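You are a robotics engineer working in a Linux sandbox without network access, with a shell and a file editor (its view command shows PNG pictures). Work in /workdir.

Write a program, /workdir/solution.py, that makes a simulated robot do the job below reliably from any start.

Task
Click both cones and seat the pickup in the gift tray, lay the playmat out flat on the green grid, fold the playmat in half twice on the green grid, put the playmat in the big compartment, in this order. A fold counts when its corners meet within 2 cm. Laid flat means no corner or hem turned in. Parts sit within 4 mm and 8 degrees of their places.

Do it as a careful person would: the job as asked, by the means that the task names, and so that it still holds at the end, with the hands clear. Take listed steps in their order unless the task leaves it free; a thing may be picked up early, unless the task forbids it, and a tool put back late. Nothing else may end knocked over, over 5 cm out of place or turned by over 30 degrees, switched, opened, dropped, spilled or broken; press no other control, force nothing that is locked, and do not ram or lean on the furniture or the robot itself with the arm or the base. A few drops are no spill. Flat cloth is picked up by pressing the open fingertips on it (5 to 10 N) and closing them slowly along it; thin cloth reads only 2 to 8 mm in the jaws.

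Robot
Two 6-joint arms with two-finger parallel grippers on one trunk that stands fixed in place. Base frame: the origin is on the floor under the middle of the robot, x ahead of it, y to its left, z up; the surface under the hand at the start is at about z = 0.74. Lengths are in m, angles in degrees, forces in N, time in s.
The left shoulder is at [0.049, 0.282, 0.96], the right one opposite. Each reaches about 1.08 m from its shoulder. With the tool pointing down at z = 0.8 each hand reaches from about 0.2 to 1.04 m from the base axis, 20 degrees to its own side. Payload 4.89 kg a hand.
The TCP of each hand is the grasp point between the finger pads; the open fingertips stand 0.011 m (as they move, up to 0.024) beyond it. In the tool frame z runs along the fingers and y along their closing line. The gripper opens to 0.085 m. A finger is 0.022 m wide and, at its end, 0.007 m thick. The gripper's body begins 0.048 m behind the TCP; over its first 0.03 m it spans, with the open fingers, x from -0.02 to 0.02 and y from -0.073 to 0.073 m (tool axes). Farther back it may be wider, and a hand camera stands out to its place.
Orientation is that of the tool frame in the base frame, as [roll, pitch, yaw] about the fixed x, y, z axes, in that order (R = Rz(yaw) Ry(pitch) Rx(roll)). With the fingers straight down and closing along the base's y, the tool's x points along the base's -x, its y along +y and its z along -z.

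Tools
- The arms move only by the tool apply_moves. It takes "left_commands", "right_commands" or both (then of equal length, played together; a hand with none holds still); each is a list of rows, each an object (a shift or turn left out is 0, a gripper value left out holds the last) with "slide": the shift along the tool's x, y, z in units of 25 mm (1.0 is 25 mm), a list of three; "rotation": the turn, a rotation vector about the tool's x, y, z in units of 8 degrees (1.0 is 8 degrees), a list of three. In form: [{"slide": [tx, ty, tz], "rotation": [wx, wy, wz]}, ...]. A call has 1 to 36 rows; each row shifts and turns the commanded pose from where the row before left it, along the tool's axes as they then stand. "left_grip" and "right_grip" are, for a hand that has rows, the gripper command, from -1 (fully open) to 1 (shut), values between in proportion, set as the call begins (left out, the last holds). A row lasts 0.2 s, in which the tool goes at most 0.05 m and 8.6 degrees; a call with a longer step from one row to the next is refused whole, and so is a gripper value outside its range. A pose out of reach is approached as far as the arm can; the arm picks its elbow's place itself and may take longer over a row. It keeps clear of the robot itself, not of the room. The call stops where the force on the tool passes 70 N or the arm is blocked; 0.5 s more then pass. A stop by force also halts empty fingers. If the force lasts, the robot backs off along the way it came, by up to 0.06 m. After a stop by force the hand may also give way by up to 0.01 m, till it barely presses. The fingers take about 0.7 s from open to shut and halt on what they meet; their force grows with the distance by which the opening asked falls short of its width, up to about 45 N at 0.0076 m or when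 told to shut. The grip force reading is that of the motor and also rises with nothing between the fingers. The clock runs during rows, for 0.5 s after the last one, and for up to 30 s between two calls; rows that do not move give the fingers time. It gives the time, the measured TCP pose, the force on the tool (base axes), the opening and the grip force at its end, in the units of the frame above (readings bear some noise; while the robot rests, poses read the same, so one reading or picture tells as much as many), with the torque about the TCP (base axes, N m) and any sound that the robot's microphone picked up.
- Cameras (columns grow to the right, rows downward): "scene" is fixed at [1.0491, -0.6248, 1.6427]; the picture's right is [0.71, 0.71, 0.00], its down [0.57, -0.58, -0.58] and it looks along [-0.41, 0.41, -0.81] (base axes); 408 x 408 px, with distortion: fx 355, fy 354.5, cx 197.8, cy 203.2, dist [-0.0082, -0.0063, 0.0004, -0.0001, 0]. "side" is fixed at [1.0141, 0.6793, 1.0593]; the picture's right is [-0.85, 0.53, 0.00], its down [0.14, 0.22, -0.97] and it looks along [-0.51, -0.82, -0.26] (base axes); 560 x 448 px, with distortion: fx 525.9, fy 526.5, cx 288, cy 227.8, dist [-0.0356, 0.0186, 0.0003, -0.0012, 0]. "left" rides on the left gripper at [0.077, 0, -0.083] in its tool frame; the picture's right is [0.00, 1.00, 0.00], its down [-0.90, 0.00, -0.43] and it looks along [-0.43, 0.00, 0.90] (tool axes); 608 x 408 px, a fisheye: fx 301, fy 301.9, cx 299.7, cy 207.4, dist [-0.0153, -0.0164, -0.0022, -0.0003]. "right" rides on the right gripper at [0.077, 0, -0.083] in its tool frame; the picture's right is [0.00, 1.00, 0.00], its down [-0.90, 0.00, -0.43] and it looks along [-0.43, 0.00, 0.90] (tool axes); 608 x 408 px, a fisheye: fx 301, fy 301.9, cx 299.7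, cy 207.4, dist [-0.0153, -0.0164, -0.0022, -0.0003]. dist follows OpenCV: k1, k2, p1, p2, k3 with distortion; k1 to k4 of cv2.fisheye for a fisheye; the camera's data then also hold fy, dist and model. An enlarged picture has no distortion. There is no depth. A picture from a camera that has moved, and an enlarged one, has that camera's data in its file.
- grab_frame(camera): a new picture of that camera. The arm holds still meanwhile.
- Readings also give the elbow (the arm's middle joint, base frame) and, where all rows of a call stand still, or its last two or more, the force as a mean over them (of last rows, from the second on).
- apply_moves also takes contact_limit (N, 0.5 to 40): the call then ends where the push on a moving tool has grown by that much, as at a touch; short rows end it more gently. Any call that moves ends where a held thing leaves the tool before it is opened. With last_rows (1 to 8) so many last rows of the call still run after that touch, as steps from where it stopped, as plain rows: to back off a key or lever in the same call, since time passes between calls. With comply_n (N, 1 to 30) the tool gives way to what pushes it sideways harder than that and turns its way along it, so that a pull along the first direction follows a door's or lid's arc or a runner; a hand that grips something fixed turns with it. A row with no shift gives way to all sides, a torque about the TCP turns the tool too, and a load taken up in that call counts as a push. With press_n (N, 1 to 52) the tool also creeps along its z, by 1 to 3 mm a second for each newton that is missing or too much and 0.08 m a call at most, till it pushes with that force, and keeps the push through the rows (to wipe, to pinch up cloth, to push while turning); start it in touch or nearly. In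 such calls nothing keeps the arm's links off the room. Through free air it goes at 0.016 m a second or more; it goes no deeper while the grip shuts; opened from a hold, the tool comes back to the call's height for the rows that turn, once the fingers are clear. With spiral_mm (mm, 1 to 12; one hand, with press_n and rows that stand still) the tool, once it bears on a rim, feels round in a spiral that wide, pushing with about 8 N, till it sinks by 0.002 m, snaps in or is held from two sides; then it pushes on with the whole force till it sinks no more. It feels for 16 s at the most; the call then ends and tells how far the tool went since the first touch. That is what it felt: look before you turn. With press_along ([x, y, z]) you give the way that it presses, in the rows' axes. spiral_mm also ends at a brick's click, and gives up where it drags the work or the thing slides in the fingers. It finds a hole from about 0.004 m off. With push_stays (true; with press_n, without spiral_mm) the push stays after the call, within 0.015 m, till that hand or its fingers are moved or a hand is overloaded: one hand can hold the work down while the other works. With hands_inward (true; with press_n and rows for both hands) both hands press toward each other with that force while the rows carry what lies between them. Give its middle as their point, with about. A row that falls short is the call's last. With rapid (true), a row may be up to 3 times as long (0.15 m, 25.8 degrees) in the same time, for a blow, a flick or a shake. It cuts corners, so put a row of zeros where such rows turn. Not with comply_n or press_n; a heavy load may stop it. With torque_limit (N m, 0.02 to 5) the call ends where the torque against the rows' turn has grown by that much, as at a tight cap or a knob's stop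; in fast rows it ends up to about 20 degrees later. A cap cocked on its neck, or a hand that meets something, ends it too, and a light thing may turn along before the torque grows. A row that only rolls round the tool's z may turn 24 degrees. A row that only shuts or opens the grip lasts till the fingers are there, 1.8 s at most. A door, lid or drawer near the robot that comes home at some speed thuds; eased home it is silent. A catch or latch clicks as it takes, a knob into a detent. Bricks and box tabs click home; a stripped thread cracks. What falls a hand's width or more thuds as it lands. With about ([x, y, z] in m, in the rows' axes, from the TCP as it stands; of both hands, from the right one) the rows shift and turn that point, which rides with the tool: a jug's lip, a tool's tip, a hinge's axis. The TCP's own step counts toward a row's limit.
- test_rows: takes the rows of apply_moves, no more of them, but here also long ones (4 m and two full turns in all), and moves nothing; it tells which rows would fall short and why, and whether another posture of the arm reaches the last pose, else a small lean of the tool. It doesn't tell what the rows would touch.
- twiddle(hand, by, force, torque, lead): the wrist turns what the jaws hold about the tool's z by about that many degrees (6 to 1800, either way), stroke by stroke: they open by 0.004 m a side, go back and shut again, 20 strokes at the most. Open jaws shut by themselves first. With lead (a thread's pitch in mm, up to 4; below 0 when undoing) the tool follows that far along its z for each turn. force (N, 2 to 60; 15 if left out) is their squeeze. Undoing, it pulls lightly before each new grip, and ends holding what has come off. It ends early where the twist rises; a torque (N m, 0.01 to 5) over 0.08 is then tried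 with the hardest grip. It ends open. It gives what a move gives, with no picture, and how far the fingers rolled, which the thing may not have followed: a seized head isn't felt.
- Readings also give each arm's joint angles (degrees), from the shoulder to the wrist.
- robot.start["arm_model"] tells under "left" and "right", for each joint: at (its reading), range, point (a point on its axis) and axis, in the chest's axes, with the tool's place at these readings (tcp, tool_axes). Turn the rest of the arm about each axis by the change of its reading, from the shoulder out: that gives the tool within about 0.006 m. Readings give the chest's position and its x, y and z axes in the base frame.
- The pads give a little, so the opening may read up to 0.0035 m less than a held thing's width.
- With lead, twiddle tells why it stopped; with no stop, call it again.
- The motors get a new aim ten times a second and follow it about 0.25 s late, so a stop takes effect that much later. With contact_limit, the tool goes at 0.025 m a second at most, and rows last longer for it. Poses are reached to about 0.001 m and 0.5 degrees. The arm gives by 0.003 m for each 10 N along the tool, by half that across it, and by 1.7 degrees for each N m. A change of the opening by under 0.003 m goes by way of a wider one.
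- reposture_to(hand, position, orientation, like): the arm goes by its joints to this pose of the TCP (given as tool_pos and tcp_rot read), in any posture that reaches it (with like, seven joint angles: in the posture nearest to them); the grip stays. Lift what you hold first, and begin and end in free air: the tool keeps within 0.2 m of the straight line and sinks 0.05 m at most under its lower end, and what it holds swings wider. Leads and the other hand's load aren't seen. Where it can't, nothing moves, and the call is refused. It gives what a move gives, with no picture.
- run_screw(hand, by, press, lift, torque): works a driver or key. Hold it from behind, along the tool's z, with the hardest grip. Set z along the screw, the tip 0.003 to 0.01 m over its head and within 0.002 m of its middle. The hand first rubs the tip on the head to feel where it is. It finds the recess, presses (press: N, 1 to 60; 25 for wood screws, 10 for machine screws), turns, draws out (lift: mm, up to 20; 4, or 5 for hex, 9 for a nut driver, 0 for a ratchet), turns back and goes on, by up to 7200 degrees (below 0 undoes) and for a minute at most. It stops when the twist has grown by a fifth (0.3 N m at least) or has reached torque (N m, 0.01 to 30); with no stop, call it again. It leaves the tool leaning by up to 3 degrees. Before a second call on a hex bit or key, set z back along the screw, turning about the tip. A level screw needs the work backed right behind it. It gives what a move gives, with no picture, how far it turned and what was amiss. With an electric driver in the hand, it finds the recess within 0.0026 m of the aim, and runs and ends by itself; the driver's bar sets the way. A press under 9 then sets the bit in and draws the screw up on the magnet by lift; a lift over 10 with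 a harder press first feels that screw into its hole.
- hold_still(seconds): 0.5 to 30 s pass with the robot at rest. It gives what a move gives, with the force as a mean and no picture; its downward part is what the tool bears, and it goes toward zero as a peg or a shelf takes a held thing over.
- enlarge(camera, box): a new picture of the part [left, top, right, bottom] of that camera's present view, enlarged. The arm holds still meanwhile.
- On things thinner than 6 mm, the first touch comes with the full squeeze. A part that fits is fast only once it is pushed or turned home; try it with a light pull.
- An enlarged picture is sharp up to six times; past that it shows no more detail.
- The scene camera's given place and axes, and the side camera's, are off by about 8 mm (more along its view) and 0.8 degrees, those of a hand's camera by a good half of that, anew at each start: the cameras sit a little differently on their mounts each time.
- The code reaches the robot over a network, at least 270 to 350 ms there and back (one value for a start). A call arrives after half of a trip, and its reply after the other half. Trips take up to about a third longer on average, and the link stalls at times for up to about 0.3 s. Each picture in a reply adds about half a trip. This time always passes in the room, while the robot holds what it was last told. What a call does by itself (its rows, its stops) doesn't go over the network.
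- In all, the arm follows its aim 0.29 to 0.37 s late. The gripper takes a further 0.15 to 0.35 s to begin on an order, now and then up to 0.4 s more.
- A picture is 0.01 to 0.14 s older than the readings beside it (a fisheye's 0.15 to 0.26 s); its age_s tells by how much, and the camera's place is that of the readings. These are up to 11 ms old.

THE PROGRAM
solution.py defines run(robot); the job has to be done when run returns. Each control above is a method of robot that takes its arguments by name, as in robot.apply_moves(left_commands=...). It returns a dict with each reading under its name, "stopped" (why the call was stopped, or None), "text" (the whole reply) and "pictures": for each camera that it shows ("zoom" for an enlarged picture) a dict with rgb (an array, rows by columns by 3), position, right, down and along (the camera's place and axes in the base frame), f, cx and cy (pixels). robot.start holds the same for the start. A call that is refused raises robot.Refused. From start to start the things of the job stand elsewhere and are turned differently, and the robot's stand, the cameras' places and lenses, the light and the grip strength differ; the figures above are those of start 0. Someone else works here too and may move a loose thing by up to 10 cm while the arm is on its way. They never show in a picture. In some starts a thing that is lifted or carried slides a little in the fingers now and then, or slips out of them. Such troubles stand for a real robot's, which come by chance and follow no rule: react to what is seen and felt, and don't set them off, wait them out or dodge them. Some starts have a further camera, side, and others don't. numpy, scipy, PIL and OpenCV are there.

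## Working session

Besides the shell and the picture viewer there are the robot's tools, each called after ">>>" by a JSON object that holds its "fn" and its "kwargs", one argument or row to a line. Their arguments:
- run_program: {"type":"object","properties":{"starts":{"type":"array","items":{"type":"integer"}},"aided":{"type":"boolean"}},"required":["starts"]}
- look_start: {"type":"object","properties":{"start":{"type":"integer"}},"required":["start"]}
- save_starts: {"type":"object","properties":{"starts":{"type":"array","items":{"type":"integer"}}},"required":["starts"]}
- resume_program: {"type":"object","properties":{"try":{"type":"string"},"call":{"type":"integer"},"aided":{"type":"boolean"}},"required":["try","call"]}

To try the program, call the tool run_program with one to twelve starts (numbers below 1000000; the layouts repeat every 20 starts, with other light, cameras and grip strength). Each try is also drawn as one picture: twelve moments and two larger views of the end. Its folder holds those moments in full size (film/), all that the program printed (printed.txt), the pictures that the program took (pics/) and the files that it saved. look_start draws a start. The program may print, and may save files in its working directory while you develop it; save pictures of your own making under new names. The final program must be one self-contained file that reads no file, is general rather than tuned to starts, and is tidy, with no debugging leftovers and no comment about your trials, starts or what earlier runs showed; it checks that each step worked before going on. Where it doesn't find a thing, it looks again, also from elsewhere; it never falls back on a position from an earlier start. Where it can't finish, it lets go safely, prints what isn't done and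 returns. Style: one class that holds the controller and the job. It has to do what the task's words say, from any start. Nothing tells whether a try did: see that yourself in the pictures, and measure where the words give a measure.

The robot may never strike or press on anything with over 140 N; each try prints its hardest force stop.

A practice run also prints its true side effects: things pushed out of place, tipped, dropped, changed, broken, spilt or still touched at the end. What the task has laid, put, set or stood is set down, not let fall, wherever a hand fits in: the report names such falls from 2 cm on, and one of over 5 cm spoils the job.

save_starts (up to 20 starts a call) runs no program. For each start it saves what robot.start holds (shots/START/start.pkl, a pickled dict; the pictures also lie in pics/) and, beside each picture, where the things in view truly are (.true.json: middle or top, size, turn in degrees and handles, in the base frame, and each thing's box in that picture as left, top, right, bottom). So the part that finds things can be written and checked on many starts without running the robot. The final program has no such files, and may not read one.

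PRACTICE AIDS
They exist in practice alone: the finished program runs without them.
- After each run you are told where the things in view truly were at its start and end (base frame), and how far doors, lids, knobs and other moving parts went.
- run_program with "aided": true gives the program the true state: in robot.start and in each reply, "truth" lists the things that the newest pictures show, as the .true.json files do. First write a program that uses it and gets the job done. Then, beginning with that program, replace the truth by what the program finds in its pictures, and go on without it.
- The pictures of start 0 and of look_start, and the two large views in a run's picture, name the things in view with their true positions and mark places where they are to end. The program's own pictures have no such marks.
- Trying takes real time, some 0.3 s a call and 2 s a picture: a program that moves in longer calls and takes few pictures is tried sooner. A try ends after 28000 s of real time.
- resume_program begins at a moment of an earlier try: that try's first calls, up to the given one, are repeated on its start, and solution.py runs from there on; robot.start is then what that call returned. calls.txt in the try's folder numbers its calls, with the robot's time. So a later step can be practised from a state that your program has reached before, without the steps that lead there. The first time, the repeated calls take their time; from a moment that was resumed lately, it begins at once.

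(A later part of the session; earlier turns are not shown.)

```bash
cd /workdir; cat src/f_mat.py
```

```text
    # ---------------------------------------------------- handling the playmat
    #
    # Two hands share a hem: the direction way points outward from it, and grips gives for each hand its side
    # (1 is to the left of that direction) and its yaw from that direction.

    def pinch(self, goals, layers=1):
        """Presses the open fingertips on the cloth at these poses (hand -> pose) and shuts them; tells whether all hold it."""
        def over(gap):
            rise = layers * LAYER + gap + tip_length(PINCH) - SHUT_TIP
            return {hand: p + [0, 0, rise + 0.011 * math.sin(math.radians(norm(p[4:]))), 0, 0, 0] for hand, p in goals.items()}

        routes = {hand: self.route(hand, p, TABLE + 0.1) for hand, p in over(0.03).items()}
        if not self.move(routes, grips=dict.fromkeys(goals, PINCH), speed=0.18, settle=2) or not self.follow([over(0.001)], speed=0.06):
            self.log('pinch blocked', self.reading['stopped'])
            return False
        self.rest(goals, 2, press_n=7)
        self.rest(goals, grip=0.007, press_n=7)
        self.rest(goals, grip=0)
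        self.move({hand: [self.raised(hand, 0.01)] for hand in goals}, speed=0.05)
        for hand in goals: self.say('pinched', hand)
        return self.holds(goals)

    def holds(self, hands):
        return all(0.0012 < self.width(hand) < 0.025 for hand in hands)

    def release(self, hands, opening=PINCH):
        self.rest(hands, grip=opening)
        self.move({hand: [self.raised(hand, 0.07)] for hand in hands}, speed=0.15)

    def carry(self, steps, speed, **options):
        """Takes cloth through these poses; tells whether it got there, still held."""
        return self.follow(steps, speed=speed, **options) and self.holds(steps[0])

    def abreast(self, grips, middle, way, half, splay=0):
        """Poses with the fingertips on the table, on a line across a direction; with a splay the fingers point inward."""
        return {hand: leaning(pose(middle + side * half * heading(way + 90), TABLE + SHUT_TIP, way + yaw), way - 90 * side, splay)
                for hand, (side, yaw) in grips.items()}

    def lifted(self, poses, height, ways=None, shift=0, lean=0):
        """Such poses raised, shifted each in its direction with the fingers pointing back by lean, and eased into reach."""
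        ways = ways or dict.fromkeys(poses, 0)
        return {hand: self.eased(hand, leaning(p + np.r_[shift * heading(ways[hand]), height, 0, 0, 0], ways[hand] + 180, lean))
                for hand, p in poses.items()}

    def swinging(self, grips, middles, ways, half, height, splay=0):
        """Poses that take hanging cloth from one place and direction to another."""
        count = 2 + int(abs(ways[1] - ways[0]) / 20)
        return [self.lifted(self.abreast(grips, middle, way, half, splay), height)
                for middle, way in zip(np.linspace(*middles, count), np.linspace(*ways, count))]

    def laying(self, ends, way, length, drag, floor=0):
        """Poses along which cloth that hangs by this length lands foot first and is drawn out flat toward the poses ends."""
        return [self.lifted(ends, floor + share * length, dict.fromkeys(ends, way), -run * (length + drag))
                for share, run in ((1.1, 1), (0.97, 0.92), (0.7, 0.55), (0.4, 0.23))]

    def landing(self, ends, flaps, floor, lean):
        """The last poses of a lay: the pinched folds are tipped toward their flaps, so that these come to lie outward."""
        return [self.lifted(ends, floor + 0.022, flaps, -0.006, 0.75 * lean), self.lifted(ends, floor + 0.006 + lean / 7000, flaps, 0, lean)]

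    def lay_off(self, ends, flaps, floor, lean):
        """Lets go of the landed folds and presses them flat."""
        self.rest(ends, grip=0.014 + floor)
        self.follow([self.lifted(ends, floor + 0.04, flaps, 0.0007 * lean, lean), self.lifted(ends, floor + 0.05, flaps)], speed=0.1)
        self.peek('free')
        self.press([self.lifted(ends, floor + 0.028, flaps, 0.002), self.lifted(ends, floor + 0.004, flaps, 0.014)])

    def press(self, steps):
        """Brings the nearly shut fingertips down along these poses, presses the cloth flat and lifts them off."""
        self.follow(steps, speed=0.07, grips=dict.fromkeys(steps[0], 0.006))
        self.rest(steps[0], 2, press_n=5)
        self.move({hand: [self.raised(hand, 0.06)] for hand in steps[0]}, speed=0.12)

    def grip_choices(self, stops, half):
        """The ways for two hands to share a hem, their jaws closing across it, that the wrists can take through stops."""
        for side, left, right in itertools.product((1, -1), *[range(-450, 451, 180)] * 2):
            grips = {'left': (side, left), 'right': (-side, right)}
            if all(self.can_turn(hand, pose(middle + s * half * heading(way + 90), 0, way + turn))
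                   for middle, way in stops for hand, (s, turn) in grips.items()):
                yield grips

    def give_up(self, way):
        """After a hold has failed: lays down what still hangs from a hand, drawn out over the grid."""
        self.log('GIVE UP', self.reading['stopped'], [self.width(hand) for hand in HANDS])
        holding = [hand for hand in HANDS if self.holds([hand])]
        height = max([self.aim[hand][2] - TABLE - SHUT_TIP for hand in holding], default=0)
        if height > 0.03:
            for hand in set(HANDS) - set(holding):
                self.go(hand, *self.route(hand, self.parking(hand)), grip=PINCH)
            middle = np.mean([self.aim[hand][:2] for hand in holding], 0)
            shift = self.grid[:2] + (-0.02, -0.03) + min(height / 2, 0.15) * heading(way) - middle
            ends = {hand: pose(self.aim[hand][:2] + shift, TABLE + SHUT_TIP, self.aim[hand][3]) for hand in holding}
            self.follow(self.laying(ends, way, height / 1.1, 0) + [self.lifted(ends, 0.012)], speed=0.15)
        self.release(HANDS)
        return False

    # ------------------------------------------------ laying the playmat flat

    def spot_heap(self, pics):
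        """Middle and turn of the heaped mat, and whether all of it was in view; None if it doesn't show."""
        step = 0.003
        points = lattice(np.array([0.75, 0, 0]), (0.9, 1.6), step)
        spots = at_height(points, TABLE + 0.022)
        sightings = []
        for pic in pics:
            green = colour(pic, 'lime') & (pic['hsv'][..., 1] > 0.25) & ~pic['hidden']
            for patch in patches(cleaned(sample(pic, green, spots) > 0.5, 1), 16, 400)[:1]:
                middle, _, yaw = cv2.minAreaRect(points[patch].astype(np.float32))
                whole = not (sample(pic, ~pic['hidden'], spots) < 1)[grown(patch, 2)].any()
                sightings.append((patch.sum(), np.array([*middle, wrap(yaw, 90)]), whole))
        return max(sightings, key=lambda sighting: sighting[0])[1:] if sightings else None

    def find_heap(self, hand):
        """Looks for the heaped mat and then at it from straight above; gives its middle and turn."""
        seen = self.search(self.spot_heap)
        for height in (0.24, 0.3, 0.34):
            require(seen, 'the playmat was not found')
            self.travel({hand: self.within_reach(hand, pose(seen[0][:2] - [0.02, 0], TABLE + height))}, settle=1, grips={hand: OPEN})
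            self.log('heap', seen)
            seen = self.spot_heap([self.look(hand)]) or self.search(self.spot_heap)
            if seen and seen[1]:
                break
        require(seen, 'the playmat was not found')
        self.log('heap', seen)
        return seen[0]

    def fetch_mat(self):
        """Takes the heaped mat by a fold on the side that faces the grid, and draws it onto the grid."""
        hand = 'left'
        heap = self.find_heap(hand) - [0, 0, 3]
        at = heap[:2] + turned((0, -0.066), heap[2])
        self.travel({hand: self.eased(hand, pose(at, TABLE + 0.09, heap[2] + 90))}, TABLE + 0.09, grips={hand: 0.05}, settle=1)
        self.go(hand, self.eased(hand, pose(at, TABLE + 0.045, heap[2] + 90)), speed=0.1)
        self.rest([hand], grip=0.001)
        self.say('heap', hand)
        if self.holds([hand]):
            self.tow(hand, heap[2] - 90)
        else:
            self.release([hand])

    def tow(self, hand, way):
        """Draws the mat that one hand holds over the grid toward the robot, so that its far end trails out open."""
        x, y = self.grid[:2]
        y -= 0.04
        at, yaw = self.aim[hand][:2], self.aim[hand][3]
        turn = wrap(180 - way)
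        stops = [(at, 0.08, 0), (at + 0.08 * heading(way), 0.17, 0), ((x + 0.14, y + 0.07), 0.18, 0.3), ((x + 0.04, y + 0.01), 0.18, 0.65),
                 ((x - 0.07, y), 0.15, 0.95), ((x - 0.16, y), 0.07, 1), ((x - 0.175, y), 0.02, 1)]
        self.go(hand, *[self.eased(hand, pose(xy, TABLE + SHUT_TIP + height, yaw + share * turn)) for xy, height, share in stops], speed=0.15)
        self.say('towed', hand)
        self.release([hand], 0.06)

    def bed(self, way):
        """Where the middle of the open mat is to lie when its length runs in this direction."""
        return self.grid[:2] + ((-0.02, -0.035) if abs(wrap(way, 180)) < 45 else (-0.035, -0.04))

    def unrolling(self, grips, way, half, length):
        """Poses that lay the hanging mat out in this direction, with the held hem landing flat ahead of the fingers."""
        last = self.bed(way + 90 * (length < MAT.mean())) + (length / 2 - V['depth'] - V['pull']) * heading(way)
        ends, ahead = self.abreast(grips, last, way, half), dict.fromkeys(HANDS, way)
        steps = self.laying(self.abreast(grips, last + V['back'] * heading(way), way, half), way, length - V['depth'] - 0.01, 0.03 + V['back'])
        return steps + [self.lifted(ends, height, ahead, shift, lean) for height, shift, lean in
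                        ((0.032, V['back'], -V['tip']), (0.008, 0.1 * V['back'], -V['tip']), (0.004, 0, 0))]

    def plan_spread(self, chart):
        """The best way to take the mat near two corners of one hem and lay it out; None if there is none."""
        choices = []
        for flaw, pair in self.mat_hems(chart):
            way = bearing(pair[1]['tip'] - pair[-1]['tip']) - 90
            outs, points = {}, {}
            for side, corner in pair.items():
                outs[side] = way + np.clip(wrap(corner['ways'][side > 0] + 90 * side - way), -35, 35)
                slant = np.clip(side * wrap(corner['ways'][side < 0] - outs[side] - 180), -10, 25)
                inset = V['inset'] + V['depth'] * math.tan(math.radians(slant))
                points[side] = corner['tip'] - V['depth'] * heading(outs[side]) - side * inset * heading(outs[side] + 90)
            choices += [(flaw + abs(turn) / 400 + 0.4 * (abs(wrap(way + turn, 180)) > 45), points, outs, way, way + turn)
                        for turn in wrap(np.array([0, 90, -90, 180]) - way) if abs(turn) < 125]
        for flaw, points, outs, way, final in sorted(choices, key=lambda choice: choice[0])[:16]:
            middle, half = (points[1] + points[-1]) / 2, min(norm(points[1] - points[-1]) / 2, 0.11)
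            start, splay = self.bed(final) - (MAT[0] / 2 + 0.03) * heading(final), 12 * (half < 0.1)
            plans = []
            for grips in self.grip_choices([(middle, way), (start, final), (start + MAT[0] * heading(final), final)], 0.12):
                goals = {hand: leaning(pose(points[side], TABLE + SHUT_TIP, outs[side] + yaw), outs[side] - 90 * side, splay)
                         for hand, (side, yaw) in grips.items()}
                if min(self.margin([{hand: p}]) for hand, p in goals.items()) < 0:
                    continue
                leant = leaning(goals['left'], bearing(goals['right'][:2] - goals['left'][:2]), 30) + [0, 0, 0.014, 0, 0, 0]
                together = self.clearance(goals) > 0.005
                lift = [self.lifted(self.abreast(grips, middle - back * heading(way), way, max(half, 0.06), splay), height) for back, height in ((0.01, 0.08), (0.06, 0.24))]
                lift += self.swinging(grips, (middle - 0.1 * heading(way), start), (way, final), max(half, 0.06), HANG, splay)[1:]
                margin = self.margin(lift + self.unrolling(grips, final, 0.12, MAT[0]) + ([] if together else [{'left': leant, 'right': goals['right']}]))
                if margin > 0:
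                    plans.append(((not together, -round(min(margin, 0.011), 3), sum(abs(p[3]) for p in goals.values())),
                                  {'goals': goals, 'leant': None if together else leant, 'grips': grips, 'lift': lift, 'start': start, 'way': final}))
            if plans:
                self.log('spread plan', round(flaw, 2), round(way), round(final), min(plans, key=lambda plan: plan[0])[0], {side: p.round(3) for side, p in points.items()})
                return min(plans, key=lambda plan: plan[0])[1]
        return None

    def spread(self, plan):
        """Takes the mat near two corners, lets it hang, draws the hem taut and lays the mat out."""
        goals, grips, way = plan['goals'], plan['grips'], plan['way']
        if plan['leant'] is None:
            held = self.pinch(goals)
        else:
            self.make_way('left', goals['left'])
            held = self.pinch({'left': goals['left']}) and self.go('left', plan['leant'], speed=0.08) and self.pinch({'right': goals['right']})
        if not held or not self.carry(plan['lift'], 0.18, settle=2):
            return self.give_up(way)
        self.follow([self.lifted(self.abreast(grips, plan['start'], way, 0.165), HANG)], contact_limit=2.5)
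        half = norm(np.subtract(*[self.fingertips(hand) for hand in HANDS])) / 2 - 0.002
        for hand in HANDS: self.say('stretched %.3f' % half, hand)
        length = MAT[0] if half < MAT.mean() / 2 - V['inset'] else MAT[1]
        steps = self.unrolling(grips, way, half, length)
        if not self.holds(HANDS) or not self.carry(steps[:-2], 0.15, settle=2) or not self.peek('over', 'left') or not self.carry(steps[-2:], 0.06):
            return self.give_up(way)
        self.rest(HANDS, 2, press_n=5)
        self.peek('landed', 'left')
        for opening in (0.025, PINCH + 0.008):
            self.rest(HANDS, grip=opening, press_n=5)
        for hand in HANDS: self.say('opened', hand)
        self.peek('opened', 'left')
        pull = {hand: np.r_[V['pull'] * heading(way) + 0.004 * side * heading(way + 90), 0, 0, 0, 0] for hand, (side, _) in grips.items()}
        self.move({hand: [self.aim[hand] + pull[hand]] for hand in HANDS}, speed=0.06, press_n=4)
        for hand in HANDS: self.say('pulled', hand)
        self.move({hand: [self.raised(hand, 0.07)] for hand in HANDS}, speed=0.12)
        self.peek('free', 'left')
        return True

    def fingertips(self, hand):
        now = self.measured(hand)
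        return now[:3] + attitude(now).apply([0, 0, SHUT_TIP])

    def smooth(self, tip, out):
        """Brushes a corner that stands up outward and presses it down."""
        options = []
        for hand, yaw in itertools.product(HANDS, wrap(out + 90, 180) + np.array([0, -180, 180])):
            ends = {hand: pose(tip, TABLE + SHUT_TIP, yaw)}
            steps = [self.lifted(ends, height, {hand: out}, shift) for shift, height in ((-0.042, 0.04), (-0.042, 0.01), (-0.015, 0.0055), (0.004, 0.003))]
            options.append((self.margin(steps) < 0, norm(steps[-1][hand][4:]), norm(tip - self.base[hand][:2]) + abs(yaw) / 1000, len(options), hand, steps))
        *_, hand, steps = min(options)
        self.travel(steps[0], TABLE + 0.1, grips={hand: 0.006})
        self.press(steps[1:])

    def lay_flat(self):
        """Works on the mat till it lies open on the grid with no corner or hem turned in; gives its chart."""
        smoothed = 0
        for _ in range(V['rounds']):
            chart = self.scan()
            self.note('scan', chart, self.mat_corners(chart) if chart else ())
            self.mark('scan')
            if chart is None or (outside(self.grid, GRID, chart['points'][chart['cloth']]) < 0).mean() < 0.4:
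                self.fetch_mat()
                continue
            blunt = self.blunt_corners(chart)
            if blunt == []:
                return chart
            if blunt and smoothed < 2:
                smoothed += 1
                for corner in blunt:
                    self.smooth(*corner)
                continue
            smoothed = 0
            plan = self.plan_spread(chart)
            require(plan, 'the playmat lies out of reach')
            self.spread(plan)
        require(False, 'the playmat could not be laid flat')

    # ------------------------------------------------------ folding the playmat

    def midline(self, chart, way):
        """The ends (side -> point) of the line that halves the cloth across a direction."""
        ahead, behind = self.tips(chart, way), self.tips(chart, way + 180)
        ends = {side: (ahead[side] + behind[-side]) / 2 for side in (1, -1)}
        line = np.linspace(1.15 * ends[-1] - 0.15 * ends[1], 1.15 * ends[1] - 0.15 * ends[-1], 400)
        inside = line[read(chart, 'cloth', line)]
        return {-1: inside[0], 1: inside[-1]}

    def plan_fold(self, chart, along, length, finals, layers):
        """The best way to take the cloth at both ends of the line that halves its length, and to lay it down doubled; or None.

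        finals lists, best first, the direction in which the crease may end and the place of the doubled cloth.
        """
        hang = (length - PINCH) / 2
        for final, centre in finals:
            plans = []
            for way, splay in itertools.product((along, along + 180), (0, 8, 16)):
                ends = self.midline(chart, way)
                way += wrap(bearing(ends[1] - ends[-1]) - 90 - way)
                final = way + wrap(final - way)
                if abs(final - way) > 115:
                    continue
                middle, half = (ends[1] + ends[-1]) / 2 - V['bias%d' % layers] * heading(way), norm(ends[1] - ends[-1]) / 2 - V['inset%d' % layers]
                crease, ahead = centre + (length / 4 - 0.02) * heading(final), dict.fromkeys(HANDS, final)
                start = crease - (hang + V['drag']) * heading(final)
                for grips in self.grip_choices([(middle, way), (start, final), (crease, final)], half):
                    goals, last = self.abreast(grips, middle, way, half, splay), self.abreast(grips, crease, final, half + 0.001, splay)
                    lift = [self.lifted(goals, 0.6 * hang)] + self.swinging(grips, (middle, start), (way, final), half + 0.001, hang + 0.03, splay)
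                    lay = self.laying(last, final, hang, V['drag']) + self.landing(last, ahead, layers * LAYER, V['lean'])
                    margin = self.margin([goals])
                    if margin > 0:
                        margin = min(margin, self.margin(lift + lay))
                    if margin > 0:
                        plans.append(((-round(min(margin, 0.01), 3), splay, round(abs(final - way) / 45), sum(abs(p[3]) for p in goals.values())),
                                      {'goals': goals, 'lift': lift, 'lay': lay, 'ends': last, 'from': way, 'way': final}))
            if plans:
                best = min(plans, key=lambda plan: plan[0])
                self.log('fold plan', round(best[1]['from']), round(best[1]['way']), best[0])
                return best[1]
        return None

    def fold(self, plan, layers):
        """Lifts the cloth by its middle, so that its halves hang together, and lays it down; tells whether that went through."""
        if not (self.pinch(plan['goals'], layers) and self.carry(plan['lift'], 0.15, settle=3) and self.peek('hang') and self.carry(plan['lay'], 0.1) and self.peek('laid')):
            return self.give_up(plan['way'])
        self.lay_off(plan['ends'], dict.fromkeys(HANDS, plan['way']), layers * LAYER, V['lean'])
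        return True

    def fold_twice(self, chart):
        """Folds the flat mat across its length and then across its width; gives the chart and the last crease's direction."""
        x, y = self.grid[:2]
        finals = [(way, np.array([x - 0.04, y + shift])) for way in (90, -90, 180, 0) for shift in (-0.03, 0.0, -0.06)]
        plan = self.plan_fold(chart, self.box_of(chart)[0][2], MAT[0], finals, 1)
        require(plan, 'the playmat lies out of reach for folding')
        if not self.fold(plan, 1):
            return None
        chart, first = self.scan(2), plan['way']
        self.note('fold1', chart)
        self.mark('fold1', way=first)
        finals = [(way, np.array([x + ahead, y + shift])) for way, ahead in ((180, -0.04), (0, -0.04)) for shift in (-0.03, 0.02, -0.08)]
        plan = self.plan_fold(chart, first + 90, MAT[1], finals, 2)
        require(plan, 'the playmat lies out of reach for folding')
        if not self.fold(plan, 2):
            return None
        chart = self.scan(3)
        side = -1 if wrap(first - plan['from']) > 0 else 1
        self.note('fold2', chart)
        self.mark('fold2', way=plan['way'], side=side)
        return chart, plan['way'], side

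    def stow(self, chart, way, side):
        """Takes the folded mat by its last crease, which faces this direction, and lays it in the big compartment."""
        hand, length = 'right', MAT[1] / 2
        tips = self.tips(chart, way)
        offset = side * V['offset']
        at = (tips[1] + tips[-1]) / 2 + offset * heading(way + 90)
        line = at + np.linspace(-0.03, 0.03, 61)[:, None] * heading(way)
        at = line[read(chart, 'cloth', line)][-1] - V['depth3'] * heading(way)
        plans = []
        for final, yaw in itertools.product(way + wrap(self.tray[2] - way, 90) + np.array([0, -90, 90]), (90, -90, 270, -270, 450, -450)):
            grips, ahead = {hand: (0, yaw)}, {hand: final}
            end = self.in_tray((0, COMPARTMENT_Y)) + (length / 2 - 0.02) * heading(final) + offset * heading(final + 90)
            goals, ends = self.abreast(grips, at, way, 0), self.abreast(grips, end, final, 0)
            steps = [self.lifted(goals, height, {hand: way}, -back) for back, height in ((0.005, 0.04), (0.04, 0.11))]
            steps += self.swinging(grips, (at - 0.06 * heading(way), end - 0.07 * heading(final)), (way, final), 0, 0.24)
            steps += [self.lifted(ends, length + 0.04, ahead, -0.12)]
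            steps += self.laying(ends, final, length - 0.02, 0.01, TRAY_FLOOR + 0.005) + self.landing(ends, ahead, TRAY_FLOOR + 3 * LAYER, 25)
            if self.margin([goals] + steps) > 0:
                plans.append((abs(wrap(final - 180)) + abs(goals[hand][3] - self.easiest_yaw(hand, goals[hand])) / 4, len(plans), goals, ends, ahead, steps))
        require(plans, 'the folded playmat lies out of reach')
        *_, goals, ends, ahead, steps = min(plans)
        self.make_way(hand, goals[hand])
        if not (self.pinch(goals, 3) and self.carry(steps[:3], 0.12, settle=2) and self.peek('carried') and self.carry(steps[3:-6], 0.14, settle=2) and self.carry(steps[-6:], 0.1) and self.peek('laid')):
            return False
        self.lay_off(ends, ahead, TRAY_FLOOR + 3 * LAYER, 25)
        return True

    # ------------------------------------------------------------ the gift tray

    def slide_tray(self, by):
        """Clamps a wall of the big compartment and slides the gift tray over the table."""
        hand = 'right'
        for attempt in range(3):
            walls = [((0, (TRAY[1] - TRAY_WALL) / 2), 0), *[((side * (TRAY[0] - TRAY_WALL) / 2, COMPARTMENT_Y), 90) for side in (1, -1)]]
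            local, turn = min(walls, key=lambda wall: abs(wrap(self.tray[2] + wall[1], 180)) + 100 * self.in_tray(wall[0])[1])
            goal = pose(self.in_tray(local), TABLE + 0.018 + SHUT_TIP, wrap(self.tray[2] + turn, 180))
            self.hover(hand, goal, goal[3], TABLE + 0.085, 0.03)
            self.go(hand, goal, contact_limit=4, settle=1)
            if not self.reading['stopped']:
                self.rest([hand], grip=0)
                self.say('wall', hand)
                if self.holds([hand]):
                    before = self.measured(hand)
                    self.go(hand, before + np.r_[by, 0, 0, 0, 0], speed=0.1, settle=2)
                    self.say('slid', hand)
                    self.tray[:2] += self.measured(hand)[:2] - before[:2]
                    self.let_go(hand, 0.025)
                    return
            self.let_go(hand, 0.03)
            self.renew_tray(hand)
        require(False, 'the gift tray could not be slid')

    def clear_grid(self):
        """Slides the gift tray off the grid if it stands in the playmat's way."""
        overlap = rectangle(self.tray, TRAY)[:, 1].max() - (self.grid[1] - GRID[1] / 2)
        if overlap > 0.015:
            self.slide_tray((0, -overlap - 0.015))
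```

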